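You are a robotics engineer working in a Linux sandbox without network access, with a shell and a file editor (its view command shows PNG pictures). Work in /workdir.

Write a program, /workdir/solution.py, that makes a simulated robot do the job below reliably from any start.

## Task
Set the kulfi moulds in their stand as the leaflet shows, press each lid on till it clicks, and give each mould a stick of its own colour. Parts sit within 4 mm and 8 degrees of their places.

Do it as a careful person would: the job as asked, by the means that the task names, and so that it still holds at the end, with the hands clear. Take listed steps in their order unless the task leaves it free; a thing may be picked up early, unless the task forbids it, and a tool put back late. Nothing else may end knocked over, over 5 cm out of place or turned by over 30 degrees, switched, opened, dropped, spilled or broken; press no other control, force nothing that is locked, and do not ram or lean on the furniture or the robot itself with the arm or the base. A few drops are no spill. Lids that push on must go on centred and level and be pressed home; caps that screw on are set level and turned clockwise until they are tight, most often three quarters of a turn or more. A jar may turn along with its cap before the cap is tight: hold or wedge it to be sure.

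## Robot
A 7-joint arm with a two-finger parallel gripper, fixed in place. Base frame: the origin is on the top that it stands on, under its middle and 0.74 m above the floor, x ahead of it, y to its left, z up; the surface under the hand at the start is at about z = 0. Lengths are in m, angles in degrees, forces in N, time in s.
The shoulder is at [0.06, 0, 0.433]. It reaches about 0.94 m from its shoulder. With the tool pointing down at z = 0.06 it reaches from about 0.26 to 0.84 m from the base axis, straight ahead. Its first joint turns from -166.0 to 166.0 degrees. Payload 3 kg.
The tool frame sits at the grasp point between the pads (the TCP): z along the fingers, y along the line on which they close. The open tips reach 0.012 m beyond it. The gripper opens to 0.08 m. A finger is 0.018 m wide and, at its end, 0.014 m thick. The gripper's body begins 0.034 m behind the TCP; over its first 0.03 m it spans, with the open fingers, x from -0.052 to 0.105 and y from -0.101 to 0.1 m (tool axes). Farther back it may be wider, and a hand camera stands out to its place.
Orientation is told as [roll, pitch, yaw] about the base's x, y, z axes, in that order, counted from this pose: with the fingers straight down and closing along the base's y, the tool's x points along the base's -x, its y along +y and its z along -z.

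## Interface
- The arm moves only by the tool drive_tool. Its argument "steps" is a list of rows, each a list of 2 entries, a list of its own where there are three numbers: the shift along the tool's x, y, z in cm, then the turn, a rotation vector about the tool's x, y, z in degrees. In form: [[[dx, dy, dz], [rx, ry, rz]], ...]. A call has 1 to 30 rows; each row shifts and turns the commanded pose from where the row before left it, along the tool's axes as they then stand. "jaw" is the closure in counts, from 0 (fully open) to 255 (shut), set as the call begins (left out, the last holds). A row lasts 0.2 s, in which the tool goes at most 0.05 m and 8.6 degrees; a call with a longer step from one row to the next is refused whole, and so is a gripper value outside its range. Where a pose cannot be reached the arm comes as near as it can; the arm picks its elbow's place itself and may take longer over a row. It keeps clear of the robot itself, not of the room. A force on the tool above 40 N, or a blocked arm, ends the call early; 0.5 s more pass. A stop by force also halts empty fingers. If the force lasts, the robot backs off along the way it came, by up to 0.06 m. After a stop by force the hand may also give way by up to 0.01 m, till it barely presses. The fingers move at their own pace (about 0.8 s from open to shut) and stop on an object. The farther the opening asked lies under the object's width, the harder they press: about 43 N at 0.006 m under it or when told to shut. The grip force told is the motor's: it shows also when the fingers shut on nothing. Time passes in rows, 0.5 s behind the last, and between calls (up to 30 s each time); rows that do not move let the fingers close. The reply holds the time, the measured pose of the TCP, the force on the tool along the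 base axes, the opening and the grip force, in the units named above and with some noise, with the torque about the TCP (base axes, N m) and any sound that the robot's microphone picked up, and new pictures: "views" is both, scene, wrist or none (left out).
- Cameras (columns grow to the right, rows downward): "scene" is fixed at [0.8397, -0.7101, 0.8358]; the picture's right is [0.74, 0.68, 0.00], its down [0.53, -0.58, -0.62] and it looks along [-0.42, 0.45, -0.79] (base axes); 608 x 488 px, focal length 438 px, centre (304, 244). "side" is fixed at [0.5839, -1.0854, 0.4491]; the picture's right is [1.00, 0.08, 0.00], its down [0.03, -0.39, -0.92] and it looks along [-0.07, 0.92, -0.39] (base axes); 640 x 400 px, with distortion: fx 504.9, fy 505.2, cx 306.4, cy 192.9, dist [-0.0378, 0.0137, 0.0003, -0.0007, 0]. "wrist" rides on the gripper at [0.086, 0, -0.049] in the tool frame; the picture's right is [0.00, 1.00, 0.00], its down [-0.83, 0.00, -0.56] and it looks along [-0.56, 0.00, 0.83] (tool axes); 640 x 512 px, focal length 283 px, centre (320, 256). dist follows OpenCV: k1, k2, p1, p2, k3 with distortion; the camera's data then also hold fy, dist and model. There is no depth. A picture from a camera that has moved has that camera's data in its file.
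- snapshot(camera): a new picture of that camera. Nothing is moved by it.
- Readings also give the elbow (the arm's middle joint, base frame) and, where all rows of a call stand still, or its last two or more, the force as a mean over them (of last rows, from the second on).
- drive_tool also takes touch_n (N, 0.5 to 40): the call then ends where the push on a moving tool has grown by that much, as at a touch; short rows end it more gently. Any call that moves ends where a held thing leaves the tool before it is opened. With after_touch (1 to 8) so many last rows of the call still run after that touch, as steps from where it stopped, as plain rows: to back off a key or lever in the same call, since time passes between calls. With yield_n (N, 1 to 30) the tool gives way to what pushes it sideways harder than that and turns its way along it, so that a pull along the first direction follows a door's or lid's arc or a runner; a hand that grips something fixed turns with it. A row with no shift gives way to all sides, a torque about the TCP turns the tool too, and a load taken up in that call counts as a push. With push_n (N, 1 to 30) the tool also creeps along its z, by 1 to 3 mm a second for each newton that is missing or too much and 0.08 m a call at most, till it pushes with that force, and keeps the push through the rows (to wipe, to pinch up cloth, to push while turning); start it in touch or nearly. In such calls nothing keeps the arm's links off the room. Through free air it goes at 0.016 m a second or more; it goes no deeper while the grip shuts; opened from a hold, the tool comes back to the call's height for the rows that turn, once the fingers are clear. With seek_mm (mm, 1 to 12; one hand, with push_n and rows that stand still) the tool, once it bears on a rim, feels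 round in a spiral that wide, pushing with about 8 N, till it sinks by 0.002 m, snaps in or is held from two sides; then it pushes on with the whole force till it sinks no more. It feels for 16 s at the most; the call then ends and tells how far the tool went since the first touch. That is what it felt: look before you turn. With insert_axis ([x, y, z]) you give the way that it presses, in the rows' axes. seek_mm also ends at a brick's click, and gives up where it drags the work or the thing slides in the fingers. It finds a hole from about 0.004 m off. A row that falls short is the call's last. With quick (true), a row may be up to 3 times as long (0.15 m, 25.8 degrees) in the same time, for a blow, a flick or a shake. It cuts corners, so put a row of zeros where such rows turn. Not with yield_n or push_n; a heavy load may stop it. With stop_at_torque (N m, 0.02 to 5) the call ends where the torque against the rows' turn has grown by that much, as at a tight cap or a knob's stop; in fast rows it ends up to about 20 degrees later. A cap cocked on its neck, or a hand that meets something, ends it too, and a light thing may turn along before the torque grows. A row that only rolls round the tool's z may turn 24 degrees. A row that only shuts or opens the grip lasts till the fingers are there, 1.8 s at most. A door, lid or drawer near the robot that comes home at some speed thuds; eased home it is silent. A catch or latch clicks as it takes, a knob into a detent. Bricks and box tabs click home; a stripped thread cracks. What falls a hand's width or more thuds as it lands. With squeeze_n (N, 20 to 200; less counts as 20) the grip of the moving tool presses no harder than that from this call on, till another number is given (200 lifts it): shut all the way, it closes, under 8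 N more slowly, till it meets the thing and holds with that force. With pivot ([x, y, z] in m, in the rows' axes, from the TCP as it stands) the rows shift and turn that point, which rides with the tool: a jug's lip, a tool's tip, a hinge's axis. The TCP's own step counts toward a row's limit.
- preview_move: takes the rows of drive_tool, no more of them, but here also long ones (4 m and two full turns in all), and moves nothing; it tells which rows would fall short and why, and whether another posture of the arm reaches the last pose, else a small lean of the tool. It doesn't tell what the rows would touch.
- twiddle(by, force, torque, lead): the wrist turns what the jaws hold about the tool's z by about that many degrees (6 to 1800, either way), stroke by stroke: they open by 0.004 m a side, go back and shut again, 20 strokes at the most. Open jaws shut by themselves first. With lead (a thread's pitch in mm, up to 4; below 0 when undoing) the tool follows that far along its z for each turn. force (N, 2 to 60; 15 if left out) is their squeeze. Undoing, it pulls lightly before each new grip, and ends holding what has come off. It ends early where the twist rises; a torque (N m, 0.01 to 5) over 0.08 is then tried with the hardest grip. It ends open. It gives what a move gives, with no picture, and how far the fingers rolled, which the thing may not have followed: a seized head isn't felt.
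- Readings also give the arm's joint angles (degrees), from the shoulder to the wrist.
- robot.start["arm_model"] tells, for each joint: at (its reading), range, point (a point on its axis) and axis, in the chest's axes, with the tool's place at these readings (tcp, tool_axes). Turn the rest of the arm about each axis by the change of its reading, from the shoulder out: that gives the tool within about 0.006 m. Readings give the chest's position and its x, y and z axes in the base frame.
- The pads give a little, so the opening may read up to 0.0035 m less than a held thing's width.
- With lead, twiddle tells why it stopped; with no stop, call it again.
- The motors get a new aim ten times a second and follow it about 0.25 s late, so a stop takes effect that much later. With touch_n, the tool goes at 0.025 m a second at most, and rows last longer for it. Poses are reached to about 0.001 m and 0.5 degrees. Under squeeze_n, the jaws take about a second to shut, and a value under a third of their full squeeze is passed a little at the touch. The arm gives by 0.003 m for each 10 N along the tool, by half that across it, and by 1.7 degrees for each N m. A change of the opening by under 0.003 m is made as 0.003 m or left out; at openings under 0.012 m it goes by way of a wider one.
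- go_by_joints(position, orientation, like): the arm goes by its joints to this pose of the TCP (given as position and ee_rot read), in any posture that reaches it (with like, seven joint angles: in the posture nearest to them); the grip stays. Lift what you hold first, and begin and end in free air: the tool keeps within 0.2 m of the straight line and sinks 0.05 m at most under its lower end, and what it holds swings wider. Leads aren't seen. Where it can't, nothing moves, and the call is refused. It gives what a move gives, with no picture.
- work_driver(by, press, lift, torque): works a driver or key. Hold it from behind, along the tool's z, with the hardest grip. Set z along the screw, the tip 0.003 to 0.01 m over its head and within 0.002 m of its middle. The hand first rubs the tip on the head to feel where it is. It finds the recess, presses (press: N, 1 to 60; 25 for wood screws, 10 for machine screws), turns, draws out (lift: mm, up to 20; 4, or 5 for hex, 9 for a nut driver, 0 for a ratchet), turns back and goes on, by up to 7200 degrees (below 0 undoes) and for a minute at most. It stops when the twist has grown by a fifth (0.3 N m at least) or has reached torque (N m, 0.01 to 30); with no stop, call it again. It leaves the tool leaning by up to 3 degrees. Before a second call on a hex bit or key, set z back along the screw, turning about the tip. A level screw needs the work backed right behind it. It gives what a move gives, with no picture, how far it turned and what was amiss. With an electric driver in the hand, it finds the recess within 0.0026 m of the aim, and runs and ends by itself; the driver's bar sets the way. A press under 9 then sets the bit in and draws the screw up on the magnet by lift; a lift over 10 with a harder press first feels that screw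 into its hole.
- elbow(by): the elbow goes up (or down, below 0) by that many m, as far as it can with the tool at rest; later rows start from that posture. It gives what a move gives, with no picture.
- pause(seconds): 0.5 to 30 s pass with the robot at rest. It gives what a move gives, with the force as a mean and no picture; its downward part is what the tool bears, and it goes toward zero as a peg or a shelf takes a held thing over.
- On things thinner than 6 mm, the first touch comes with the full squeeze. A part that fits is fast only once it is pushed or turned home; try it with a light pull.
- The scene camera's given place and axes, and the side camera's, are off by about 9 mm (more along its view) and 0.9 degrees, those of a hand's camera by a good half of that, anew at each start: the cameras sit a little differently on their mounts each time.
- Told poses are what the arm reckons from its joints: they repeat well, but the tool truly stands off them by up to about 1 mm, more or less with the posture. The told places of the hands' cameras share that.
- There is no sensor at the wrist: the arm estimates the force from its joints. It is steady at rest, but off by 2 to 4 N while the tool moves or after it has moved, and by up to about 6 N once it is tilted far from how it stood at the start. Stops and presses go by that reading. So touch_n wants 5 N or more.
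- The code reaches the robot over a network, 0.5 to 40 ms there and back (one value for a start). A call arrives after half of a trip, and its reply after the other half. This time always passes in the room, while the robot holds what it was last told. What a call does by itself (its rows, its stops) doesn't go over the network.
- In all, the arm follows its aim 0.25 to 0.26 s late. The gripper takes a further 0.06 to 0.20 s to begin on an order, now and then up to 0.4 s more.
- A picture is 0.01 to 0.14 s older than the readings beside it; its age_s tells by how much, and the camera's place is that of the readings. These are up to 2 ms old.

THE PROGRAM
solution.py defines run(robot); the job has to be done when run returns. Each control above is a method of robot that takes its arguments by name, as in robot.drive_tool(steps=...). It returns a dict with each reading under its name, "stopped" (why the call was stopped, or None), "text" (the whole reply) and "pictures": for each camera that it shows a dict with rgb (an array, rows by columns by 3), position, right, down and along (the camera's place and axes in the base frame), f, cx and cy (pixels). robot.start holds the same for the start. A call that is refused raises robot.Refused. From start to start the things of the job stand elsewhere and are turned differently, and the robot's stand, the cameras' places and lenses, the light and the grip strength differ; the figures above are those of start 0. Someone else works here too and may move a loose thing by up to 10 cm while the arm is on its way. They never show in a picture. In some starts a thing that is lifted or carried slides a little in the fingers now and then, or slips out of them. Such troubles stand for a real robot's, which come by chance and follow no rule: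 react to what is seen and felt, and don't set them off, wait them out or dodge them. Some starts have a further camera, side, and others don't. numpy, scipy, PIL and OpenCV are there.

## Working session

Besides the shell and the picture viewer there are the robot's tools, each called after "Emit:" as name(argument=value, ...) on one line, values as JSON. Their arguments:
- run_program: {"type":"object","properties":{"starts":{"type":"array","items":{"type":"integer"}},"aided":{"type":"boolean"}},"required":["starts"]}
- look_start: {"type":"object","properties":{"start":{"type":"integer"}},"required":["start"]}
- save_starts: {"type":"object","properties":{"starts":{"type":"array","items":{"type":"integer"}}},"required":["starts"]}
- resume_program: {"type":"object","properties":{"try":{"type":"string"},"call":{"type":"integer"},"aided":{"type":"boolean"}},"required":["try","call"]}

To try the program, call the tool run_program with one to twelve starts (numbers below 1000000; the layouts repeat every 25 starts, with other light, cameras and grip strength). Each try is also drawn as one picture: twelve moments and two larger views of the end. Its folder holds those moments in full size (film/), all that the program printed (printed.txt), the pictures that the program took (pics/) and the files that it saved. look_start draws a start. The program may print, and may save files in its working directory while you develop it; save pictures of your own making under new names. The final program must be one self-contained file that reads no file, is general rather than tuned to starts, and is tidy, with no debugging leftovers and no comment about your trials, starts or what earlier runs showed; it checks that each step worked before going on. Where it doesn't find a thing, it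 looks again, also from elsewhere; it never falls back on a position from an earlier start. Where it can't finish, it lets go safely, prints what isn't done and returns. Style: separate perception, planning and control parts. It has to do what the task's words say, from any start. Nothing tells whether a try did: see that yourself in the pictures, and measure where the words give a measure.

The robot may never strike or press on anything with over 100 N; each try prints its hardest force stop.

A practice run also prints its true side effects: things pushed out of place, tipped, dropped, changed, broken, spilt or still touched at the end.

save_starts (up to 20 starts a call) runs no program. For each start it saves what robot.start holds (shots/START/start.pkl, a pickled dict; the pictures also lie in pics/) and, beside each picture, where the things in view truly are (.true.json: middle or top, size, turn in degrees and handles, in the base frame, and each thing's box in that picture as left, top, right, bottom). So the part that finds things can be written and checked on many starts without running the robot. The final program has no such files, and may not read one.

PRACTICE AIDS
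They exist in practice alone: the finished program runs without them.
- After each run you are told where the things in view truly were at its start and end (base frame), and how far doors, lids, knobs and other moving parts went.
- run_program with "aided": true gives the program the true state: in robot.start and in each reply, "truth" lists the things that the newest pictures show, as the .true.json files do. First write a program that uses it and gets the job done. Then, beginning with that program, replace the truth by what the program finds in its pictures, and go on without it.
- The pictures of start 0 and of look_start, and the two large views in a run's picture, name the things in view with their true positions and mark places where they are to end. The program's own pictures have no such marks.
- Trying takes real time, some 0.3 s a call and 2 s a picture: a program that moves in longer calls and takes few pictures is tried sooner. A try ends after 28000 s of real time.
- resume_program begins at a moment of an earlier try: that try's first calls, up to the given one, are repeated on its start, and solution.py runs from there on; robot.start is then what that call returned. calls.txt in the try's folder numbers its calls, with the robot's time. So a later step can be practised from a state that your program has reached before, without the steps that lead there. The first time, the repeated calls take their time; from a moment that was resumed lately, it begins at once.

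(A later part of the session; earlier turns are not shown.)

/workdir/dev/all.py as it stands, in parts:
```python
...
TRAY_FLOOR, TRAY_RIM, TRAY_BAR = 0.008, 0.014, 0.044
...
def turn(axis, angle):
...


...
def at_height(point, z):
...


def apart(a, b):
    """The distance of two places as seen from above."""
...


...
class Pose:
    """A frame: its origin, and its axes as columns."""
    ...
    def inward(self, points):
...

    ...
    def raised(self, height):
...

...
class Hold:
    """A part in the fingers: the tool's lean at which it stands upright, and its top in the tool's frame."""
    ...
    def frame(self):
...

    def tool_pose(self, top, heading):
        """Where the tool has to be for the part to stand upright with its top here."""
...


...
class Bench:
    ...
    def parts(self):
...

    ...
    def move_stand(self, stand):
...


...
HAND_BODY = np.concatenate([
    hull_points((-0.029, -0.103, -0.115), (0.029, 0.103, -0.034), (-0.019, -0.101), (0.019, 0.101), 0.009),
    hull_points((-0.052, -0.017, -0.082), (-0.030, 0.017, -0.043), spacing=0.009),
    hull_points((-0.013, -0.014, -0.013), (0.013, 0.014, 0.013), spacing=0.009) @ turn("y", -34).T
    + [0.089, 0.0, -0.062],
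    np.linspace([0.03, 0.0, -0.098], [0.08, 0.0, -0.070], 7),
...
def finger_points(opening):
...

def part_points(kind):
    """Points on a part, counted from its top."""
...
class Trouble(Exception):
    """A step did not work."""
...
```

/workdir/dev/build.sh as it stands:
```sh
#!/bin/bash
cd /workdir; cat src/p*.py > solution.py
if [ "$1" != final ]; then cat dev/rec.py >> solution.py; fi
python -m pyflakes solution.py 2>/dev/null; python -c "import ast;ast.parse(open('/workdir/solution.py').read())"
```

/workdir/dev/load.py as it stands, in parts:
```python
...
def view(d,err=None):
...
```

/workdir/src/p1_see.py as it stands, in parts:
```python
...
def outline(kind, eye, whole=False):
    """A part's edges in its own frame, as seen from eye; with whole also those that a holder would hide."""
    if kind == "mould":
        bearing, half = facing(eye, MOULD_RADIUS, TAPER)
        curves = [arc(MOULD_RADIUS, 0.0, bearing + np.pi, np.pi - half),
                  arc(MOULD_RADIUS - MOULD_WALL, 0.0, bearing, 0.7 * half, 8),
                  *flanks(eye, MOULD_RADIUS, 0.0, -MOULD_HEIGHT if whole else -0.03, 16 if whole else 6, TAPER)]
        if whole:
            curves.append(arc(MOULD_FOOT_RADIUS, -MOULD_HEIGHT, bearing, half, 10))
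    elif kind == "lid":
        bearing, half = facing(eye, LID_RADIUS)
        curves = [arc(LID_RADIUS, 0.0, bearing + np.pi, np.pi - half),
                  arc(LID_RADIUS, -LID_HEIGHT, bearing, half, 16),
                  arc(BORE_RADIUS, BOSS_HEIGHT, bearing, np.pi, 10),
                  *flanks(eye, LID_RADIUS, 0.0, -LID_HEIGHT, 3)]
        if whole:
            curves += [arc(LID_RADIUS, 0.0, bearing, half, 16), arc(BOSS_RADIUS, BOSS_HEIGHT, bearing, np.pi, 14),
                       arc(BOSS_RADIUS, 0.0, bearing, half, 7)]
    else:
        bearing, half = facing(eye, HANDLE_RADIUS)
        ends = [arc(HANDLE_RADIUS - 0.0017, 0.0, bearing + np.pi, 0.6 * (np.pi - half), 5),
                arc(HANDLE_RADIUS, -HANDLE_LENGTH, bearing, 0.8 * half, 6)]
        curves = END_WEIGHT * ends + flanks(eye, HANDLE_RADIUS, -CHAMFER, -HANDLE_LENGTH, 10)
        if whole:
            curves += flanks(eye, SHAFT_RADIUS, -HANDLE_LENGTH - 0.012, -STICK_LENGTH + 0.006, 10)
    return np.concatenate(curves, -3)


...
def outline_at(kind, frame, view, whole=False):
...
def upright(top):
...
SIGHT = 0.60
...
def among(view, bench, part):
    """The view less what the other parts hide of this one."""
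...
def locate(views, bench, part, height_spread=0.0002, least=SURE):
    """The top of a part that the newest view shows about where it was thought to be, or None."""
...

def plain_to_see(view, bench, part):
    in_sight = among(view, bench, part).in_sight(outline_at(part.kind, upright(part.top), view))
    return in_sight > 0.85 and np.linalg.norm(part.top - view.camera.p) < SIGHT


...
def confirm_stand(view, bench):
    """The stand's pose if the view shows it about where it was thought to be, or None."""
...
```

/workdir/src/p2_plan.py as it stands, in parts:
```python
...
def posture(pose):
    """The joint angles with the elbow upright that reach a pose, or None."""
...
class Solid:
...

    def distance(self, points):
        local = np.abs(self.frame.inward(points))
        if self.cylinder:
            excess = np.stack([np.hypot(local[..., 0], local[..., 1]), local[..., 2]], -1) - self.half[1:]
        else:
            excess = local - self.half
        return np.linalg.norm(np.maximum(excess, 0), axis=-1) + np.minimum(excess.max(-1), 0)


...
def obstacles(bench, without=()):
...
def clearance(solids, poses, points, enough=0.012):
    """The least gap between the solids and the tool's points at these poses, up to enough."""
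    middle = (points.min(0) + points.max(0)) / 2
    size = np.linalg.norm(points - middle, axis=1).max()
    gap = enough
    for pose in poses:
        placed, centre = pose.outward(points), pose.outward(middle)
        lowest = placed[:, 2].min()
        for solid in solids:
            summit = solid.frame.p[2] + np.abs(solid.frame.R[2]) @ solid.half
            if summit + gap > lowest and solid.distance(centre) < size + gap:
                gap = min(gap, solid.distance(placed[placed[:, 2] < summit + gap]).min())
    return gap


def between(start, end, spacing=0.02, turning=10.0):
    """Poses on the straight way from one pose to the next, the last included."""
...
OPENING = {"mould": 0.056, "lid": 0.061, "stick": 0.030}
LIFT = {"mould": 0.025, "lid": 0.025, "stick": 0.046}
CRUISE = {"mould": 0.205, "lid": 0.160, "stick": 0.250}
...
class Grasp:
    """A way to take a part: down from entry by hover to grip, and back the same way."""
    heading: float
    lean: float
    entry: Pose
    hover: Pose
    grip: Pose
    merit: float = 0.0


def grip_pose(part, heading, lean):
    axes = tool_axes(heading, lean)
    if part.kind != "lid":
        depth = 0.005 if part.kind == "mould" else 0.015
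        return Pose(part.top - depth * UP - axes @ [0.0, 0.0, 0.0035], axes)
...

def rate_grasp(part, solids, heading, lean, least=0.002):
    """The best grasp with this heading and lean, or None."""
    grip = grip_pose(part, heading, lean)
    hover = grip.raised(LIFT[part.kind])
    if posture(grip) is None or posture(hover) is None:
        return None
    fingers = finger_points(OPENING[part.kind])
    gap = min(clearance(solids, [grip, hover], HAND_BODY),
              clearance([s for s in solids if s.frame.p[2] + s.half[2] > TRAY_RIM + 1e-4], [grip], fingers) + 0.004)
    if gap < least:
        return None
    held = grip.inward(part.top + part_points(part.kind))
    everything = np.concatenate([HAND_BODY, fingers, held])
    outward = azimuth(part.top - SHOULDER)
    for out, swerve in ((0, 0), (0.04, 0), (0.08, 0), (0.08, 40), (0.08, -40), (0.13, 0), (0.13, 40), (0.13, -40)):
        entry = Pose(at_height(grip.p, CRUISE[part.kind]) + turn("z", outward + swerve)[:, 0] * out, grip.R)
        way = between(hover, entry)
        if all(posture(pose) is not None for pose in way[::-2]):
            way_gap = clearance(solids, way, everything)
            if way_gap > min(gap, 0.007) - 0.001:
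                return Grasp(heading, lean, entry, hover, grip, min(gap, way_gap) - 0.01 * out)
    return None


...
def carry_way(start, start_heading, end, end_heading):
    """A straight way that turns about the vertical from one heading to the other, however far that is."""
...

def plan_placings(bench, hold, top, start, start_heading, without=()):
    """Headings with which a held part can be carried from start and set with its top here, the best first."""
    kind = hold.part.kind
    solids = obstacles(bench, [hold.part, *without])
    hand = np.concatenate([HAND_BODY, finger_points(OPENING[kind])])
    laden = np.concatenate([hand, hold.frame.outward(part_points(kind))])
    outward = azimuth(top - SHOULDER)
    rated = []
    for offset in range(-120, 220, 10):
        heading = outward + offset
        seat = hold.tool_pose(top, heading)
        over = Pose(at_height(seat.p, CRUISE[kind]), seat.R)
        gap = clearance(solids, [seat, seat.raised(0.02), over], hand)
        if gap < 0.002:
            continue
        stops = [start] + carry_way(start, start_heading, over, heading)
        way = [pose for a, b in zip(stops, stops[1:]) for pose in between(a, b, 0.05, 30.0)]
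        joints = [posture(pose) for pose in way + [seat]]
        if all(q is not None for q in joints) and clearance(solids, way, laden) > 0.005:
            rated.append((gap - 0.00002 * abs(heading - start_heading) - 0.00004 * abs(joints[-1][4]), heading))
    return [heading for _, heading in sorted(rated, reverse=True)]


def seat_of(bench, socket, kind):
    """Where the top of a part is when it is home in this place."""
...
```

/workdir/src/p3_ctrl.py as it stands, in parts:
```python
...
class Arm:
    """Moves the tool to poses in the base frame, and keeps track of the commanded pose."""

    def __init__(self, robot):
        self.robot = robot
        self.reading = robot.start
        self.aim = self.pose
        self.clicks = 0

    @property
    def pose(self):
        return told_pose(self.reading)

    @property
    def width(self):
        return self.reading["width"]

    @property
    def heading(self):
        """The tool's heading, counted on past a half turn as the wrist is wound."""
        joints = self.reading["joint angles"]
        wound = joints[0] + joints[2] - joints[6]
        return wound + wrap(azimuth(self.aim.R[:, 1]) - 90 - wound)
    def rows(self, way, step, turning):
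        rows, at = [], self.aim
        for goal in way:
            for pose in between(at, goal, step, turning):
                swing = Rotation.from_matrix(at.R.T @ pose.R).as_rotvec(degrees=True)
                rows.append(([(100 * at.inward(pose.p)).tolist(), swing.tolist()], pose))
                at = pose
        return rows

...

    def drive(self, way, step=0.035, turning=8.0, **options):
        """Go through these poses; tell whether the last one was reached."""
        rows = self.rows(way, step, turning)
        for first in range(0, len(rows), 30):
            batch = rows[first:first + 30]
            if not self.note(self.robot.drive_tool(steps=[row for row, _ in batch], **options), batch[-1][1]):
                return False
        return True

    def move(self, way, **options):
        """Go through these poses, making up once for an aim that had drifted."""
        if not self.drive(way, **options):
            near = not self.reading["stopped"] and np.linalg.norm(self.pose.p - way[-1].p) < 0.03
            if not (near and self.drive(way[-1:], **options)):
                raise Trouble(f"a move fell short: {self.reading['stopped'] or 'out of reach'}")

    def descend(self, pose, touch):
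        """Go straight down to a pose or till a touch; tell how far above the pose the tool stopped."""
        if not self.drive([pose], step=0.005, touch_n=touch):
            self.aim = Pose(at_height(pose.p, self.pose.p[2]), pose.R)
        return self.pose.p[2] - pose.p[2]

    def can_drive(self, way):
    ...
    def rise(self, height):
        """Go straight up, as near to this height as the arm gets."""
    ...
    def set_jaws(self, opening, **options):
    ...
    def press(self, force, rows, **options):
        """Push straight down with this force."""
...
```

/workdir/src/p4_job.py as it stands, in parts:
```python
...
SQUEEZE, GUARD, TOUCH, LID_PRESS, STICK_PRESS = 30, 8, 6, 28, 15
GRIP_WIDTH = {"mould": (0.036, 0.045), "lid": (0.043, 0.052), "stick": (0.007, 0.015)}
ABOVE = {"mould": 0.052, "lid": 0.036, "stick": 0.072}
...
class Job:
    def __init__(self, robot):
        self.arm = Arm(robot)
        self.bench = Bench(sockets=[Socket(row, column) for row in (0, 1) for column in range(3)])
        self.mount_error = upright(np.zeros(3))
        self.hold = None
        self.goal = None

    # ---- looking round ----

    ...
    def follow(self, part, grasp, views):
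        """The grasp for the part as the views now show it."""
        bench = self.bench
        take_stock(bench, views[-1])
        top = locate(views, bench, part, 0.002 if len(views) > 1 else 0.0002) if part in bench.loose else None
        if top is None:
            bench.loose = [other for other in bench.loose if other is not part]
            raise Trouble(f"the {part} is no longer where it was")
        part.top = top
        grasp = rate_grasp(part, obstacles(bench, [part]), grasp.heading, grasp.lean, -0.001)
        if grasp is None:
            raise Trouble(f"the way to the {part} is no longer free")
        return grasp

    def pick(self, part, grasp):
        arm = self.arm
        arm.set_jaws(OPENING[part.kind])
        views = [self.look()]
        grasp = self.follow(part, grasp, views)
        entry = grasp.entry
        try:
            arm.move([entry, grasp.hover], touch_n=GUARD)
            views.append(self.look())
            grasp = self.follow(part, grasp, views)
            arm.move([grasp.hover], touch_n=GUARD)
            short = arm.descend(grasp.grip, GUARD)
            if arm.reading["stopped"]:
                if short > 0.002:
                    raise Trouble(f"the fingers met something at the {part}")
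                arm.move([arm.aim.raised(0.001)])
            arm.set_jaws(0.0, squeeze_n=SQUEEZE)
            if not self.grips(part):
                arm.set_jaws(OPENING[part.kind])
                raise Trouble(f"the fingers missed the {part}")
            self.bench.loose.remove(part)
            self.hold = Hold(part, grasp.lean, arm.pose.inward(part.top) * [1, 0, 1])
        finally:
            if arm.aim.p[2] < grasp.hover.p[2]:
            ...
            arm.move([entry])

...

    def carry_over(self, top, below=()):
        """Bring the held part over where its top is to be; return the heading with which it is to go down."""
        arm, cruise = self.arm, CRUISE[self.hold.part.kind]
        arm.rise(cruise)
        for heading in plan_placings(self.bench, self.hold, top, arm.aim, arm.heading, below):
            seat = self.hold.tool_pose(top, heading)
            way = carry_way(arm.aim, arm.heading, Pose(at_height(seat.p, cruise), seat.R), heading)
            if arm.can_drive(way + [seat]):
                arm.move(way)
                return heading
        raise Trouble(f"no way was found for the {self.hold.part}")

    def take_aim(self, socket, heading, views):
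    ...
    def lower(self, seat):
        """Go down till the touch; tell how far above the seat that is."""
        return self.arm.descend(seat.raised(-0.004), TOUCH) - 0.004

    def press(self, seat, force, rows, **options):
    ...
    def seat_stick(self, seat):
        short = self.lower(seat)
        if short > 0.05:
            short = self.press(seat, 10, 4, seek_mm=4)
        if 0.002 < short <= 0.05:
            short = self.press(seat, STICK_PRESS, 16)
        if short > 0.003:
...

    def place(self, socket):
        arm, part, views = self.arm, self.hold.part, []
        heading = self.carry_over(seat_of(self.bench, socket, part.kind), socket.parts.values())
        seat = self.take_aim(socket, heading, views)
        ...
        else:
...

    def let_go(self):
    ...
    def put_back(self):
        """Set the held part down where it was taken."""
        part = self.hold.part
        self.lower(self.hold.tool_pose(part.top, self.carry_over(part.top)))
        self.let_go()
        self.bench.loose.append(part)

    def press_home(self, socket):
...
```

```bash
cd /workdir && python - <<'E'
import re
def sub(path, old, new):
    s=open(path).read(); assert s.count(old)==1,(path,old,s.count(old)); open(path,'w').write(s.replace(old,new))
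P='src/p2_plan.py'
sub(P,'''    merit: float = 0.0

''','''    merit: float = 0.0

    def shifted(self, shift):
        return replace(self, entry=self.entry.shifted(at_height(shift, 0.0)), hover=self.hover.shifted(shift),
                       grip=self.grip.shifted(shift))

''')
sub(P,'''def rate_grasp(part, solids, heading, lean, least=0.002):
    """The best grasp with this heading and lean, or None."""
    grip = grip_pose(part, heading, lean)
    hover = grip.raised(LIFT[part.kind])
    if posture(grip) is None or posture(hover) is None:
        return None
    fingers = finger_points(OPENING[part.kind])
    gap = min(clearance(solids, [grip, hover], HAND_BODY),
              clearance([s for s in solids if s.frame.p[2] + s.half[2] > TRAY_RIM + 1e-4], [grip], fingers) + 0.004)
    if gap < least:
        return None
    held = grip.inward(part.top + part_points(part.kind))
    everything = np.concatenate([HAND_BODY, fingers, held])
''','''def room_to_grip(part, solids, grip, hover):
    """The least gap round the open hand; the fingers, whose places are better known, are allowed nearer."""
    tall = [solid for solid in solids if solid.summit > TRAY_RIM + 1e-4]
    return min(clearance(solids, [grip, hover], HAND_BODY),
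               clearance(tall, [grip], finger_points(OPENING[part.kind])) + 0.004)


def rate_grasp(part, solids, heading, lean):
    """The best grasp with this heading and lean, or None."""
    grip = grip_pose(part, heading, lean)
    hover = grip.raised(LIFT[part.kind])
    if posture(grip) is None or posture(hover) is None:
        return None
    gap = room_to_grip(part, solids, grip, hover)
    if gap < 0.002:
        return None
    held = grip.inward(part.top + part_points(part.kind))
    everything = np.concatenate([HAND_BODY, finger_points(OPENING[part.kind]), held])
''')
sub(P,'''    def distance(self, points):
        local = np.abs''','''    @property
    def summit(self):
        return self.frame.p[2] + np.abs(self.frame.R[2]) @ self.half

    def distance(self, points):
        local = np.abs''')
sub(P,'''            summit = solid.frame.p[2] + np.abs(solid.frame.R[2]) @ solid.half
''','''            summit = solid.summit
''')
sub(P,'''def plan_placings(bench''','''def lookout(hold, top, heading):
    """The pose over a place from which the camera sees it past the held part."""
    seat = hold.tool_pose(top, heading)
    ahead = turn("z", heading)[:, 0] * 0.0015 * max(0.0, -hold.lean)
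    return Pose(at_height(seat.p + ahead, CRUISE[hold.part.kind]), seat.R)


def plan_placings(bench''')
sub(P,'''        seat = hold.tool_pose(top, heading)
        over = Pose(at_height(seat.p, CRUISE[kind]), seat.R)
''','''        seat, over = hold.tool_pose(top, heading), lookout(hold, top, heading)
''')
C='src/p3_ctrl.py'
sub(C,'''    def drive(self, way, step=0.035, turning=8.0, **options):
        """Go through these poses; tell whether the last one was reached."""
        rows = self.rows(way, step, turning)
''','''    def drive(self, way, step=0.035, turning=8.0, **options):
        """Go through these poses, in one length of step or one for each; tell whether the last was reached."""
        rows = self.rows(way, step, turning)
''')
sub(C,'''        for goal in way:
            for pose in between(at, goal, step, turning):''','''        for goal, length in zip(way, np.broadcast_to(step, len(way))):
            for pose in between(at, goal, length, turning):''')
sub(C,'''    def descend(self, pose, touch):
        """Go straight down to a pose or till a touch; tell how far above the pose the tool stopped."""
        if not self.drive([pose], step=0.005, touch_n=touch):
            self.aim = Pose(at_height(pose.p, self.pose.p[2]), pose.R)
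''','''    def descend(self, pose, touch, slow=0.0):
        """Go down to a pose, the last stretch slowly, or till a touch; tell how far above it the tool stopped."""
        way, steps = [pose.raised(slow), pose], [0.005, 0.0015]
        first = 0 if self.aim.p[2] > way[0].p[2] else 1
        if not self.drive(way[first:], step=steps[first:], touch_n=touch):
            self.aim = Pose(at_height(pose.p, self.pose.p[2]), pose.R)
''')
J='src/p4_job.py'
sub(J,'"lid": (0.043, 0.052)','"lid": (0.041, 0.052)')
sub(J,'''        self.hold = None
        self.goal = None
''','''        self.hold = None
        self.grasp = None
        self.goal = None
''')
sub(J,'''        grasp = rate_grasp(part, obstacles(bench, [part]), grasp.heading, grasp.lean, -0.001)
        if grasp is None:
            raise''','''        grasp = grasp.shifted(grip_pose(part, grasp.heading, grasp.lean).p - grasp.grip.p)
        if room_to_grip(part, obstacles(bench, [part]), grasp.grip, grasp.hover) < -0.001:
            raise''')
sub(J,"short = arm.descend(grasp.grip, GUARD)","short = arm.descend(grasp.grip, GUARD, 0.004)")
sub(J,'''            self.hold = Hold(part, grasp.lean, arm.pose.inward(part.top) * [1, 0, 1])
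''','''            self.hold, self.grasp = Hold(part, grasp.lean, arm.pose.inward(part.top) * [1, 0, 1]), grasp
''')
sub(J,'''    def carry_over(self, top, below=()):
        """Bring the held part over where its top is to be; return the heading with which it is to go down."""
        arm, cruise = self.arm, CRUISE[self.hold.part.kind]
        arm.rise(cruise)
        for heading in plan_placings(self.bench, self.hold, top, arm.aim, arm.heading, below):
            seat = self.hold.tool_pose(top, heading)
            way = carry_way(arm.aim, arm.heading, Pose(at_height(seat.p, cruise), seat.R), heading)
            if arm.can_drive(way + [seat]):
                arm.move(way)
                return heading
        raise Trouble(f"no way was found for the {self.hold.part}")
''','''    def carry_over(self, socket):
        """Bring the held part over its place; return the heading with which it is to go down."""
        arm, hold = self.arm, self.hold
        top = seat_of(self.bench, socket, hold.part.kind)
        arm.rise(CRUISE[hold.part.kind])
        for heading in plan_placings(self.bench, hold, top, arm.aim, arm.heading, socket.parts.values()):
            way = carry_way(arm.aim, arm.heading, lookout(hold, top, heading), heading)
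            if arm.can_drive(way + [hold.tool_pose(top, heading)]):
                arm.move(way)
                return heading
        raise Trouble(f"no way was found for the {hold.part}")
''')
sub(J,'''        if kind == "mould":
            stand = confirm_stand(views[-1], bench)
            if stand is None:
                raise Trouble("the stand is no longer where it was")
            bench.move_stand(stand)
        else:
            below = socket.parts["mould" if kind == "lid" else "lid"]
            top = locate(views, bench, below)
            if top is None:
                raise Trouble(f"the {below} in the {socket} is not seen")
            below.top = top
''','''        below = list(socket.parts.values())[-1] if socket.parts else None
        if below is None or len(views) > 1 and share_in_sight(views[-1], bench, below) < 0.35:
            stand = confirm_stand(views[-1], bench)
            if stand is None or below is not None and apart(stand.p, bench.stand.p) > 0.003:
                raise Trouble("the stand is no longer where it was")
            if below is None:
                bench.move_stand(stand)
        else:
            top = locate(views, bench, below)
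            if top is None:
                raise Trouble(f"the {below} in the {socket} is not seen")
            below.top = top
''')
sub(J,'''        return self.arm.descend(seat.raised(-0.004), TOUCH) - 0.004
''','''        return self.arm.descend(seat.raised(-0.003), TOUCH, 0.011) - 0.003
''')
sub(J,'''        short = self.lower(seat)
        if short > 0.05:
            short = self.press(seat, 10, 4, seek_mm=4)
''','''        self.arm.descend(seat.raised(0.052), TOUCH, 0.014)
        short = self.press(seat, 10, 4, seek_mm=4) if self.arm.reading["stopped"] else self.lower(seat)
''')
sub(J,"heading = self.carry_over(seat_of(self.bench, socket, part.kind), socket.parts.values())","heading = self.carry_over(socket)")
sub(J,'''        part = self.hold.part
        self.lower(self.hold.tool_pose(part.top, self.carry_over(part.top)))
        self.let_go()
        self.bench.loose.append(part)
''','''        arm, part, grasp = self.arm, self.hold.part, self.grasp
        seat = self.hold.tool_pose(part.top, grasp.heading)
        entry, hover = Pose(grasp.entry.p, seat.R), seat.raised(LIFT[part.kind])
        arm.rise(CRUISE[part.kind])
        arm.move(carry_way(arm.aim, arm.heading, entry, grasp.heading))
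        arm.move([hover], touch_n=GUARD)
        self.lower(seat)
        arm.set_jaws(OPENING[part.kind])
        self.hold = None
        self.bench.loose.append(part)
        arm.move([hover, entry], step=[0.012, 0.035])
''')
S='src/p1_see.py'
sub(S,'''def plain_to_see(view, bench, part):
    in_sight = among(view, bench, part).in_sight(outline_at(part.kind, upright(part.top), view))
    return in_sight > 0.85 and np.linalg.norm(part.top - view.camera.p) < SIGHT
''','''def share_in_sight(view, bench, part):
    return among(view, bench, part).in_sight(outline_at(part.kind, upright(part.top), view))


def plain_to_see(view, bench, part):
    return share_in_sight(view, bench, part) > 0.85 and np.linalg.norm(part.top - view.camera.p) < SIGHT
''')
sub(C,'''        way, steps = [pose.raised(slow), pose], [0.005, 0.0015]''','''        way, steps = [pose.raised(slow), pose], [0.005, 0.0015]''')
sub(C,"def descend(self, pose, touch, slow=0.0):","def descend(self, pose, touch, slow):")
sub(C,'''            if not (near and self.drive(way[-1:], **options)):''','''            if not (near and self.drive(way[-1:], **dict(options, step=0.012))):''')
E
dev/build.sh; cd dev && python plantest.py 3 13 14
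```

```text
 3 m0.23:-20/-4/8 m0.85:10/24/9 l0.24:20/-4/12 l0.85:170/-32/10 l0.18:-30/-28/11 s0.87:10/28/12 6s
13 m0.19:10/-12/11 m0.85:-10/24/9 l0.22:-10/-4/11 l0.83:10/20/12 l0.15:190/20/10 s0.24:40/-4/10 s0.80:20/4/12 s0.87:20/36/12 5s
14 m0.21:110/8/3 m0.85:0/20/12 l0.22:20/-4/11 l0.83:10/20/12 l0.16:-50/-28/9 s0.80:20/4/12 s0.87:10/32/12 6s
```

Emit:
run_program(starts=[3,13,14,19])

```text
start 3: the program ran to its end; ended at 877 s after 519 calls; force stops 0; side effects: none; picture: runs/012_start3/film.png
truly, at the start (base frame, m): kulfi stand middle [0.523, 0.186, 0.024], turned 4.0 degrees; yellow kulfi mould middle [0.27, 0.191, 0.046], turned 0.0 degrees; yellow kulfi stick middle [0.348, 0.253, 0.06], turned 0.0 degrees; green kulfi mould middle [0.348, 0.191, 0.046], turned 0.0 degrees; green kulfi stick middle [0.192, 0.253, 0.06], turned 0.0 degrees; pink kulfi mould middle [0.192, 0.191, 0.046], turned 0.0 degrees; pink kulfi stick middle [0.27, 0.252, 0.06], turned 0.0 degrees; pink kulfi mould middle [0.814, 0.186, 0.046], turned 4.0 degrees; pink kulfi stick middle [0.888, 0.252, 0.06], turned 4.0 degrees; green kulfi mould middle [0.892, 0.192, 0.046], turned 4.0 degrees; green kulfi stick middle [0.732, 0.243, 0.06], turned 4.0 degrees; yellow kulfi mould middle [0.736, 0.181, 0.046], turned 4.0 degrees; yellow kulfi stick middle [0.81, 0.248, 0.06], turned 4.0 degrees; mould lid middle [0.192, 0.121, 0.016], turned 0.0 degrees; mould lid middle [0.27, 0.121, 0.016], turned 0.0 degrees; mould lid middle [0.348, 0.121, 0.016], turned 0.0 degrees
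truly, at the end (base frame, m): kulfi stand middle [0.523, 0.186, 0.024], turned 4.0 degrees; yellow kulfi mould middle [0.593, 0.155, 0.046], turned 3.0 degrees; yellow kulfi stick middle [0.454, 0.216, 0.082], turned -3.0 degrees; green kulfi mould middle [0.521, 0.219, 0.046], turned 2.0 degrees; green kulfi stick middle [0.983, 0.248, 0.006], turned 152.0 degrees; pink kulfi mould middle [0.457, 0.147, 0.046], turned 19.0 degrees; pink kulfi stick middle [0.589, 0.225, 0.082], turned 1.0 degrees; pink kulfi mould middle [0.589, 0.224, 0.046], turned -28.0 degrees; pink kulfi stick middle [0.892, 0.351, 0.006], turned 89.0 degrees; green kulfi mould middle [0.524, 0.152, 0.046], turned 40.0 degrees; green kulfi stick middle [0.522, 0.219, 0.082], turned -2.0 degrees; yellow kulfi mould middle [0.453, 0.215, 0.046], turned 9.0 degrees; yellow kulfi stick middle [0.593, 0.156, 0.082], turned 1.0 degrees; mould lid middle [0.593, 0.155, 0.082], turned 20.0 degrees; mould lid middle [0.457, 0.147, 0.082], turned -6.0 degrees; mould lid middle [0.521, 0.22, 0.082], turned 3.0 degrees
Looking again: a stick did not go home
Looking again: a stick did not go home
Looking again: a move fell short: stopped in row 3: the force on the tool changed by as much as was asked; the commanded pose now lies on the row's line, as far along as the tool got
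Looking again: a stick did not go home
Looking again: a stick did not go home
Looking again: the white lid in the front left place is not seen
Not done: no stick in the front left place
cpu 82

start 13: the program ran to its end; ended at 1086 s after 652 calls; force stops 0; side effects: none; picture: runs/012_start13/film.png
truly, at the start (base frame, m): kulfi stand middle [0.508, -0.233, 0.024], turned -50.0 degrees; yellow kulfi mould middle [0.306, -0.053, 0.046], turned -45.0 degrees; yellow kulfi stick middle [0.405, -0.064, 0.06], turned -45.0 degrees; green kulfi mould middle [0.361, -0.108, 0.046], turned -45.0 degrees; green kulfi stick middle [0.295, 0.046, 0.06], turned -45.0 degrees; pink kulfi mould middle [0.251, 0.002, 0.046], turned -45.0 degrees; pink kulfi stick middle [0.349, -0.009, 0.06], turned -45.0 degrees; pink kulfi mould middle [0.696, -0.447, 0.046], turned -59.0 degrees; pink kulfi stick middle [0.789, -0.482, 0.06], turned -59.0 degrees; green kulfi mould middle [0.737, -0.513, 0.046], turned -59.0 degrees; green kulfi stick middle [0.709, -0.348, 0.06], turned -59.0 degrees; yellow kulfi mould middle [0.656, -0.38, 0.046], turned -59.0 degrees; yellow kulfi stick middle [0.749, -0.415, 0.06], turned -59.0 degrees; mould lid middle [0.201, -0.047, 0.016], turned -45.0 degrees; mould lid middle [0.256, -0.102, 0.016], turned -45.0 degrees; mould lid middle [0.312, -0.157, 0.016], turned -45.0 degrees
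truly, at the end (base frame, m): kulfi stand middle [0.508, -0.233, 0.024], turned -50.0 degrees; yellow kulfi mould middle [0.525, -0.307, 0.046], turned -41.0 degrees; yellow kulfi stick middle [0.491, -0.159, 0.082], turned -43.0 degrees; green kulfi mould middle [0.535, -0.212, 0.046], turned -69.0 degrees; green kulfi stick middle [0.484, -0.255, 0.082], turned -46.0 degrees; pink kulfi mould middle [0.44, -0.204, 0.046], turned 13.0 degrees; pink kulfi stick middle [0.58, -0.263, 0.082], turned -51.0 degrees; pink kulfi mould middle [0.579, -0.263, 0.046], turned -71.0 degrees; pink kulfi stick middle [0.412, -0.192, 0.082], turned -35.0 degrees; green kulfi mould middle [0.483, -0.255, 0.046], turned -20.0 degrees; green kulfi stick middle [0.536, -0.212, 0.082], turned -53.0 degrees; yellow kulfi mould middle [0.491, -0.159, 0.046], turned -54.0 degrees; yellow kulfi stick middle [0.525, -0.307, 0.082], turned -58.0 degrees; mould lid middle [0.525, -0.307, 0.082], turned -63.0 degrees; mould lid middle [0.44, -0.204, 0.082], turned -10.0 degrees; mould lid middle [0.535, -0.212, 0.082], turned -47.0 degrees
Looking again: a stick did not go home
Looking again: the pink stick is not seen in the front left place
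Looking again: no stick for the front left place was found in reach
Looking again: the pink stick is no longer where it was
Looking again: the pink stick is no longer where it was
Looking again: the pink stick is no longer where it was
Not done: no stick in the front left place
cpu 103

start 14: the program ran to its end; ended at 518 s after 310 calls; force stops 0; side effects: none; picture: runs/012_start14/film.png
truly, at the start (base frame, m): kulfi stand middle [0.53, 0.138, 0.024], turned -5.0 degrees; yellow kulfi mould middle [0.256, 0.172, 0.046], turned -4.0 degrees; yellow kulfi stick middle [0.338, 0.229, 0.06], turned -4.0 degrees; green kulfi mould middle [0.334, 0.167, 0.046], turned -4.0 degrees; green kulfi stick middle [0.182, 0.24, 0.06], turned -4.0 degrees; pink kulfi mould middle [0.178, 0.178, 0.046], turned -4.0 degrees; pink kulfi stick middle [0.26, 0.233, 0.06], turned -4.0 degrees; pink kulfi mould middle [0.812, 0.183, 0.046], turned -8.0 degrees; pink kulfi stick middle [0.898, 0.233, 0.06], turned -8.0 degrees; green kulfi mould middle [0.889, 0.172, 0.046], turned -8.0 degrees; green kulfi stick middle [0.743, 0.255, 0.06], turned -8.0 degrees; yellow kulfi mould middle [0.735, 0.194, 0.046], turned -8.0 degrees; yellow kulfi stick middle [0.821, 0.244, 0.06], turned -8.0 degrees; mould lid middle [0.173, 0.108, 0.016], turned -4.0 degrees; mould lid middle [0.251, 0.103, 0.016], turned -4.0 degrees; mould lid middle [0.329, 0.097, 0.016], turned -4.0 degrees
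truly, at the end (base frame, m): kulfi stand middle [0.53, 0.138, 0.024], turned -5.0 degrees; yellow kulfi mould middle [0.594, 0.097, 0.046], turned -5.0 degrees; yellow kulfi stick middle [0.338, 0.229, 0.06], turned -4.0 degrees; green kulfi mould middle [0.533, 0.172, 0.046], turned -25.0 degrees; green kulfi stick middle [0.182, 0.24, 0.06], turned -4.0 degrees; pink kulfi mould middle [0.459, 0.11, 0.046], turned 55.0 degrees; pink kulfi stick middle [0.26, 0.233, 0.06], turned -4.0 degrees; pink kulfi mould middle [0.601, 0.165, 0.046], turned -33.0 degrees; pink kulfi stick middle [0.898, 0.233, 0.06], turned -8.0 degrees; green kulfi mould middle [0.526, 0.104, 0.046], turned 23.0 degrees; green kulfi stick middle [0.743, 0.255, 0.06], turned -8.0 degrees; yellow kulfi mould middle [0.466, 0.179, 0.046], turned -10.0 degrees; yellow kulfi stick middle [0.821, 0.244, 0.06], turned -8.0 degrees; mould lid middle [0.173, 0.108, 0.016], turned -4.0 degrees; mould lid middle [0.251, 0.103, 0.016], turned -4.0 degrees; mould lid middle [0.601, 0.165, 0.082], turned -7.0 degrees
Looking again: it found no way there; nothing moved
Looking again: it found no way there; nothing moved
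Looking again: it found no way there; nothing moved
Looking again: it found no way there; nothing moved
Looking again: it found no way there; nothing moved
Looking again: it found no way there; nothing moved
Not done: no lid in the front left place; no lid in the front middle place; no lid in the front right place; no stick in the back left place; no stick in the back middle place; no stick in the back right place; no stick in the front left place; no stick in the front middle place; no stick in the front right place
cpu 67

start 19: the program ran to its end; ended at 746 s after 433 calls; force stops 0; side effects: none; picture: runs/012_start19/film.png
truly, at the start (base frame, m): kulfi stand middle [0.523, 0.165, 0.024], turned -9.0 degrees; yellow kulfi mould middle [0.252, 0.183, 0.046], turned -1.0 degrees; yellow kulfi stick middle [0.33, 0.245, 0.06], turned -1.0 degrees; green kulfi mould middle [0.33, 0.183, 0.046], turned -1.0 degrees; green kulfi stick middle [0.175, 0.246, 0.06], turned -1.0 degrees; pink kulfi mould middle [0.174, 0.184, 0.046], turned -1.0 degrees; pink kulfi stick middle [0.252, 0.244, 0.06], turned -1.0 degrees; pink kulfi mould middle [0.798, 0.175, 0.046], turned 9.0 degrees; pink kulfi stick middle [0.866, 0.247, 0.06], turned 9.0 degrees; green kulfi mould middle [0.875, 0.187, 0.046], turned 9.0 degrees; green kulfi stick middle [0.712, 0.225, 0.06], turned 9.0 degrees; yellow kulfi mould middle [0.721, 0.164, 0.046], turned 9.0 degrees; yellow kulfi stick middle [0.789, 0.237, 0.06], turned 9.0 degrees; mould lid middle [0.173, 0.114, 0.016], turned -1.0 degrees; mould lid middle [0.251, 0.113, 0.016], turned -1.0 degrees; mould lid middle [0.329, 0.113, 0.016], turned -1.0 degrees
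truly, at the end (base frame, m): kulfi stand middle [0.523, 0.165, 0.024], turned -9.0 degrees; yellow kulfi mould middle [0.584, 0.121, 0.046], turned 18.0 degrees; yellow kulfi stick middle [0.33, 0.245, 0.06], turned -1.0 degrees; green kulfi mould middle [0.529, 0.2, 0.046], turned -31.0 degrees; green kulfi stick middle [0.175, 0.246, 0.06], turned 0.0 degrees; pink kulfi mould middle [0.451, 0.143, 0.046], turned 41.0 degrees; pink kulfi stick middle [0.252, 0.244, 0.06], turned -1.0 degrees; pink kulfi mould middle [0.596, 0.187, 0.046], turned 47.0 degrees; pink kulfi stick middle [0.866, 0.247, 0.06], turned 9.0 degrees; green kulfi mould middle [0.518, 0.131, 0.046], turned 21.0 degrees; green kulfi stick middle [0.712, 0.225, 0.06], turned 9.0 degrees; yellow kulfi mould middle [0.462, 0.21, 0.046], turned 13.0 degrees; yellow kulfi stick middle [0.789, 0.237, 0.06], turned 9.0 degrees; mould lid middle [0.173, 0.114, 0.016], turned -1.0 degrees; mould lid middle [0.251, 0.113, 0.016], turned -1.0 degrees; mould lid middle [0.529, 0.2, 0.082], turned -9.0 degrees
Looking again: it found no way there; nothing moved
Looking again: the yellow mould is no longer where it was
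Looking again: the yellow mould is no longer where it was
Looking again: it found no way there; nothing moved
Looking again: the yellow mould is no longer where it was
Looking again: the yellow mould is no longer where it was
Looking again: the yellow mould is no longer where it was
Looking again: the yellow mould is no longer where it was
Looking again: the yellow mould is no longer where it was
Not done: no mould in the front right place; no lid in the front left place; no lid in the front middle place; no lid in the front right place; no stick in the back left place; no stick in the back middle place; no stick in the back right place; no stick in the front left place; no stick in the front middle place; no stick in the front right place
cpu 149
```

```bash
cd /workdir && ls runs | tail -5 && cd dev && python tr.py 012_start3 1 600 | grep -n "seat_stick" | cut -c1-330 | sed 's/place\/seat_stick//' | cut -d: -f2-
```

```text
011_start3
012_start13
012_start14
012_start19
012_start3
339 /descend 12 {'touch_n': 6} [0.4531, 0.2149, 0.1769] [-0.1, -0.4, 58.8] F[-1.5, -1.0, 1.4] w0.012  H[-1.4 -0.2 -9.1]/0.7
340 /lower/descend 17 {'touch_n': 6} [0.4531, 0.2154, 0.1253] [-0.1, -0.4, 58.8] F[-0.5, -0.9, 1.3] w0.012 ["stopped in row 17: the force on the tool changed by as much as was asked; the commanded pose now lies on the row's line, as far along as the tool got"] H[-1.4 -0.2 -9.1]/0.7
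363 /descend 12 {'touch_n': 6} [0.5889, 0.2239, 0.1744] [-0.1, -0.4, 72.9] F[-0.9, -1.0, 0.0] w0.012  H[ -0.5  -0.1 -11.6]/0.3
364 /lower/descend 17 {'touch_n': 6} [0.5894, 0.2242, 0.1227] [-0.2, -0.4, 72.9] F[0.0, 0.1, 1.0] w0.012 ["stopped in row 17: the force on the tool changed by as much as was asked; the commanded pose now lies on the row's line, as far along as the tool got"] H[ -0.5  -0.1 -11.6]/0.3
387 /descend 12 {'touch_n': 6} [0.5212, 0.2192, 0.1752] [0.1, -1.3, 35.2] F[-0.2, 0.1, 1.8] w0.0124  H[ -1.1  -0.3 -10.8]/1.4
388 /lower/descend 17 {'touch_n': 6} [0.522, 0.2194, 0.1233] [0.1, -1.3, 35.2] F[-1.5, -0.6, 2.8] w0.0124 ["stopped in row 17: the force on the tool changed by as much as was asked; the commanded pose now lies on the row's line, as far along as the tool got"] H[ -1.1  -0.3 -10.8]/1.4
411 /descend 12 {'touch_n': 6} [0.5257, 0.1499, 0.1756] [0.1, -1.6, 78.1] F[0.3, -0.7, 2.3] w0.0122  H[ -2.2  -0.1 -10.5]/1.8
412 /lower/descend 17 {'touch_n': 6} [0.5259, 0.1504, 0.1237] [0.1, -1.6, 78.1] F[0.2, -1.1, 3.0] w0.0122 ["stopped in row 17: the force on the tool changed by as much as was asked; the commanded pose now lies on the row's line, as far along as the tool got"] H[ -2.2  -0.1 -10.5]/1.8
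435 /descend 12 {'touch_n': 6} [0.5935, 0.1556, 0.1742] [0.0, -0.6, 36.3] F[-0.6, -0.5, 0.6] w0.0124  H[ -0.4  -0.3 -11.2]/0.7
436 /lower/descend 17 {'touch_n': 6} [0.5935, 0.1563, 0.1233] [0.0, -0.6, 36.3] F[0.3, -1.0, 2.2] w0.0124 ["stopped in row 17: the force on the tool changed by as much as was asked; the commanded pose now lies on the row's line, as far along as the tool got"] H[ -0.4  -0.3 -11.2]/0.7
459 /descend 12 {'touch_n': 6} [0.4588, 0.1486, 0.1824] [0.1, -22.8, 50.2] F[0.4, -1.8, 2.3] w0.0122 ["stopped in row 9: the force on the tool changed by as much as was asked; the commanded pose now lies on the row's line, as far along as the tool got"] H[ -3.4  -0.1 -11.3]/23.0
460 /press/press 4 {'push_n': 10, 'seek_mm': 4} [0.4631, 0.1476, 0.1763] [0.3, -21.9, 50.2] F[1.2, -1.8, 4.3] w0.012 ['mean force: [0.19, -0.98, 9.71]', 'the tool went since the first touch: [0.004, -0.0008, -0.0062]', 'stopped in row 4: it sank and bears again, or is held from two sides; the commanded pose i
470 /descend 12 {'touch_n': 6} [0.4592, 0.1486, 0.1764] [0.0, -30.5, 30.5] F[-0.5, -0.5, 2.1] w0.012  H[ -5.2  -0.1 -12.4]/30.4
471 /lower/descend 17 {'touch_n': 6} [0.4607, 0.1486, 0.1693] [-0.1, -29.9, 30.5] F[-0.2, 0.3, 2.3] w0.012 ['out of reach, approached as far as the arm can: row 3 (row 3: joint 6 at its end (1 is at the shoulder); short by 0.006 m and 0.0 degrees)'] H[ -5.2  -0.1 -12.4]/30.4
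472 /press/press 16 {'push_n': 15} [0.4615, 0.1489, 0.1657] [0.4, -29.4, 30.2] F[0.0, -0.5, 2.0] w0.012 ['mean force: [0.13, -0.32, 1.86]', 'out of reach, approached as far as the arm can: row 2 (row 2: joint 6 at its end (1 is at the shoulder); short by 0.0 m and 0.0 degrees)'] H[ -5.2  -0.1 -12.4]/30.4
492 /descend 12 {'touch_n': 6} [0.5298, 0.1518, 0.1782] [0.1, -25.5, -1.8] F[-0.3, -1.7, 2.5] w0.012 ["stopped in row 10: the force on the tool changed by as much as was asked; the commanded pose now lies on the row's line, as far along as the tool got"] H[ -3.7  -0.2 -12.9]/25.5
493 /press/press 4 {'push_n': 10, 'seek_mm': 4} [0.5212, 0.154, 0.1347] [-1.2, -23.3, -1.9] F[0.7, -1.5, 2.0] w0.012 ['mean force: [-0.55, -1.22, 8.54]', 'the tool went since the first touch: [-0.0085, 0.0021, -0.0429]', 'stopped in row 4: it sank and bears again, or is held from two sides; the commanded pose
494 /press/press 16 {'push_n': 15} [0.5212, 0.154, 0.1315] [-1.0, -23.2, -2.0] F[0.4, -2.6, 14.7] w0.012 ['mean force: [-0.99, -2.33, 13.46]'] H[ -3.7  -0.2 -12.9]/25.5
506 /descend 12 {'touch_n': 6} [0.4606, 0.1466, 0.1891] [0.0, -26.2, -9.3] F[0.0, -0.9, 1.5] w0.012 ["stopped in row 3: the force on the tool changed by as much as was asked; the commanded pose now lies on the row's line, as far along as the tool got"] H[ -3.6   0.7 -13.7]/26.3
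507 /press/press 4 {'push_n': 10, 'seek_mm': 4} [0.4614, 0.147, 0.1728] [-0.2, -29.8, -9.6] F[-0.9, -1.1, 3.0] w0.012 ['mean force: [-0.09, -0.94, 8.48]', 'the tool went since the first touch: [0.0013, 0.0002, -0.0159]', 'stopped in row 4: it sank and bears again, or is held from two sides; the commanded pose
```

```bash
cd /workdir/dev && python tr.py 012_start3 444 472 | cut -c1-210
```

```text
444 <module>/pick/set_jaws 1 {'jaw': 159} [0.8864, 0.2506, 0.2505] [0.1, -28.0, 27.1] F[-0.8, -1.8, 1.6] w0.0304 ['mean force: [-0.75, -1.83, 1.55]']
445 pick/look 1 {'views': 'wrist'} [0.8864, 0.2505, 0.2506] [0.1, -28.0, 27.1] F[-0.8, -1.8, 1.6] w0.0304 ['mean force: [-0.75, -1.79, 1.55]']
446 pick 4 {'touch_n': 8} [0.8858, 0.2517, 0.1469] [0.2, -28.0, 27.1] F[0.2, -0.2, 2.4] w0.0304 
447 pick/look 1 {'views': 'wrist'} [0.8858, 0.2517, 0.1471] [0.1, -28.0, 27.1] F[0.2, -0.2, 2.5] w0.0304 ['mean force: [0.16, -0.17, 2.48]']
448 pick 1 {'touch_n': 8} [0.8858, 0.2517, 0.147] [0.1, -28.0, 27.1] F[0.1, -0.1, 2.6] w0.0304 
449 pick/descend 12 {'touch_n': 8} [0.8858, 0.2521, 0.1005] [0.1, -28.0, 27.1] F[-1.3, -1.6, 1.0] w0.0304 
450 <module>/pick/set_jaws 1 {'jaw': 255, 'squeeze_n': 30} [0.8857, 0.2524, 0.1003] [0.1, -28.0, 26.6] F[-1.2, -2.0, 1.5] w0.0122 ['mean force: [-1.22, -1.98, 1.43]']
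451 pick 4  [0.8855, 0.2517, 0.1466] [0.1, -28.0, 26.6] F[-1.0, -1.7, 1.3] w0.0122  H[-7.  -0.  -9.7]/28.0
452 pick 3  [0.8853, 0.251, 0.2494] [0.1, -27.9, 26.6] F[-0.8, -0.7, 1.9] w0.0122  H[-7.  -0.  -9.7]/28.0
453 place/carry_over/can_drive 2    F w  H[-7.  -0.  -9.7]/28.0
454 place/carry_over 13  [0.4563, 0.145, 0.25] [-0.2, -28.0, 50.2] F[0.0, -1.3, 2.5] w0.0122  H[-7.  -0.  -9.7]/28.0
455 place/take_aim/look 1 {'views': 'wrist'} [0.4567, 0.1454, 0.2505] [-0.1, -28.1, 50.1] F[-0.1, -1.3, 2.3] w0.0122 ['mean force: [-0.16, -1.25, 2.34]'] H[-7.  -0.  -9.7]/28.0
456 place 3 {'touch_n': 8} [0.4582, 0.1474, 0.1941] [-0.1, -28.1, 50.1] F[0.0, -2.1, 2.9] w0.0122  H[ -5.8  -0.  -10.7]/28.4
457 place/take_aim/look 1 {'views': 'wrist'} [0.4581, 0.1474, 0.1942] [-0.1, -28.1, 50.1] F[0.0, -2.1, 3.0] w0.0122 ['mean force: [0.0, -2.1, 2.96]'] H[ -5.8  -0.  -10.7]/28.4
458 place 1  [0.4582, 0.1477, 0.1949] [0.2, -22.8, 50.1] F[0.2, -2.2, 1.7] w0.0122  H[ -3.4  -0.1 -11.3]/23.0
459 place/seat_stick/descend 12 {'touch_n': 6} [0.4588, 0.1486, 0.1824] [0.1, -22.8, 50.2] F[0.4, -1.8, 2.3] w0.0122 ["stopped in row 9: the force on the tool changed by as much as was asked; the commanded pose
460 place/seat_stick/press/press 4 {'push_n': 10, 'seek_mm': 4} [0.4631, 0.1476, 0.1763] [0.3, -21.9, 50.2] F[1.2, -1.8, 4.3] w0.012 ['mean force: [0.19, -0.98, 9.71]', 'the tool went since the first touch: [0.
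461 reorient/find_stand_while_holding/rise 5  [0.4625, 0.1477, 0.32] [0.0, -22.1, 50.3] F[-1.3, -1.9, 1.1] w0.012  H[ -3.4  -0.1 -11.3]/23.0
462 reorient/find_stand_while_holding 2  [0.5027, 0.1636, 0.3204] [0.1, -22.1, 50.3] F[0.4, -3.0, 2.1] w0.012  H[ -3.4  -0.1 -11.3]/23.0
463 reorient/find_stand_while_holding/look 1 {'views': 'wrist'} [0.5023, 0.1633, 0.3202] [0.1, -22.1, 50.3] F[0.3, -2.8, 2.0] w0.012 ['mean force: [0.33, -2.82, 2.0]'] H[ -3.4  -0.1 -11.3]/23.0
464 place/carry_over/can_drive 2    F w  H[ -3.4  -0.1 -11.3]/23.0
465 place/carry_over 3  [0.4595, 0.148, 0.2498] [-0.1, -23.3, 30.4] F[0.8, -1.8, 2.7] w0.012  H[ -3.4  -0.1 -11.3]/23.0
466 place/take_aim/look 1 {'views': 'wrist'} [0.4593, 0.1483, 0.2498] [0.0, -23.3, 30.5] F[0.7, -1.5, 2.8] w0.012 ['mean force: [0.7, -1.48, 2.74]'] H[ -3.4  -0.1 -11.3]/23.0
467 place 3 {'touch_n': 8} [0.459, 0.149, 0.193] [-0.4, -27.5, 30.6] F[0.1, -1.4, 1.4] w0.012  H[ -4.2  -0.1 -12.7]/27.1
468 place/take_aim/look 1 {'views': 'wrist'} [0.4589, 0.149, 0.1931] [-0.4, -27.5, 30.7] F[0.2, -1.4, 1.5] w0.012 ['mean force: [0.2, -1.46, 1.48]'] H[ -4.2  -0.1 -12.7]/27.1
469 place 1  [0.4587, 0.1481, 0.1928] [0.0, -30.5, 30.5] F[-1.1, -1.0, 1.3] w0.012  H[ -5.2  -0.1 -12.4]/30.4
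470 place/seat_stick/descend 12 {'touch_n': 6} [0.4592, 0.1486, 0.1764] [0.0, -30.5, 30.5] F[-0.5, -0.5, 2.1] w0.012  H[ -5.2  -0.1 -12.4]/30.4
471 place/seat_stick/lower/descend 17 {'touch_n': 6} [0.4607, 0.1486, 0.1693] [-0.1, -29.9, 30.5] F[-0.2, 0.3, 2.3] w0.012 ['out of reach, approached as far as the arm can: row 3 (row 3: joint 6 at its end (1 i
472 place/seat_stick/press/press 16 {'push_n': 15} [0.4615, 0.1489, 0.1657] [0.4, -29.4, 30.2] F[0.0, -0.5, 2.0] w0.012 ['mean force: [0.13, -0.32, 1.86]', 'out of reach, approached as far as the arm can: row 2
```

```bash
cd /workdir/dev && python sh.py 012_start3 444 470 6
```

```text
(no output)
```

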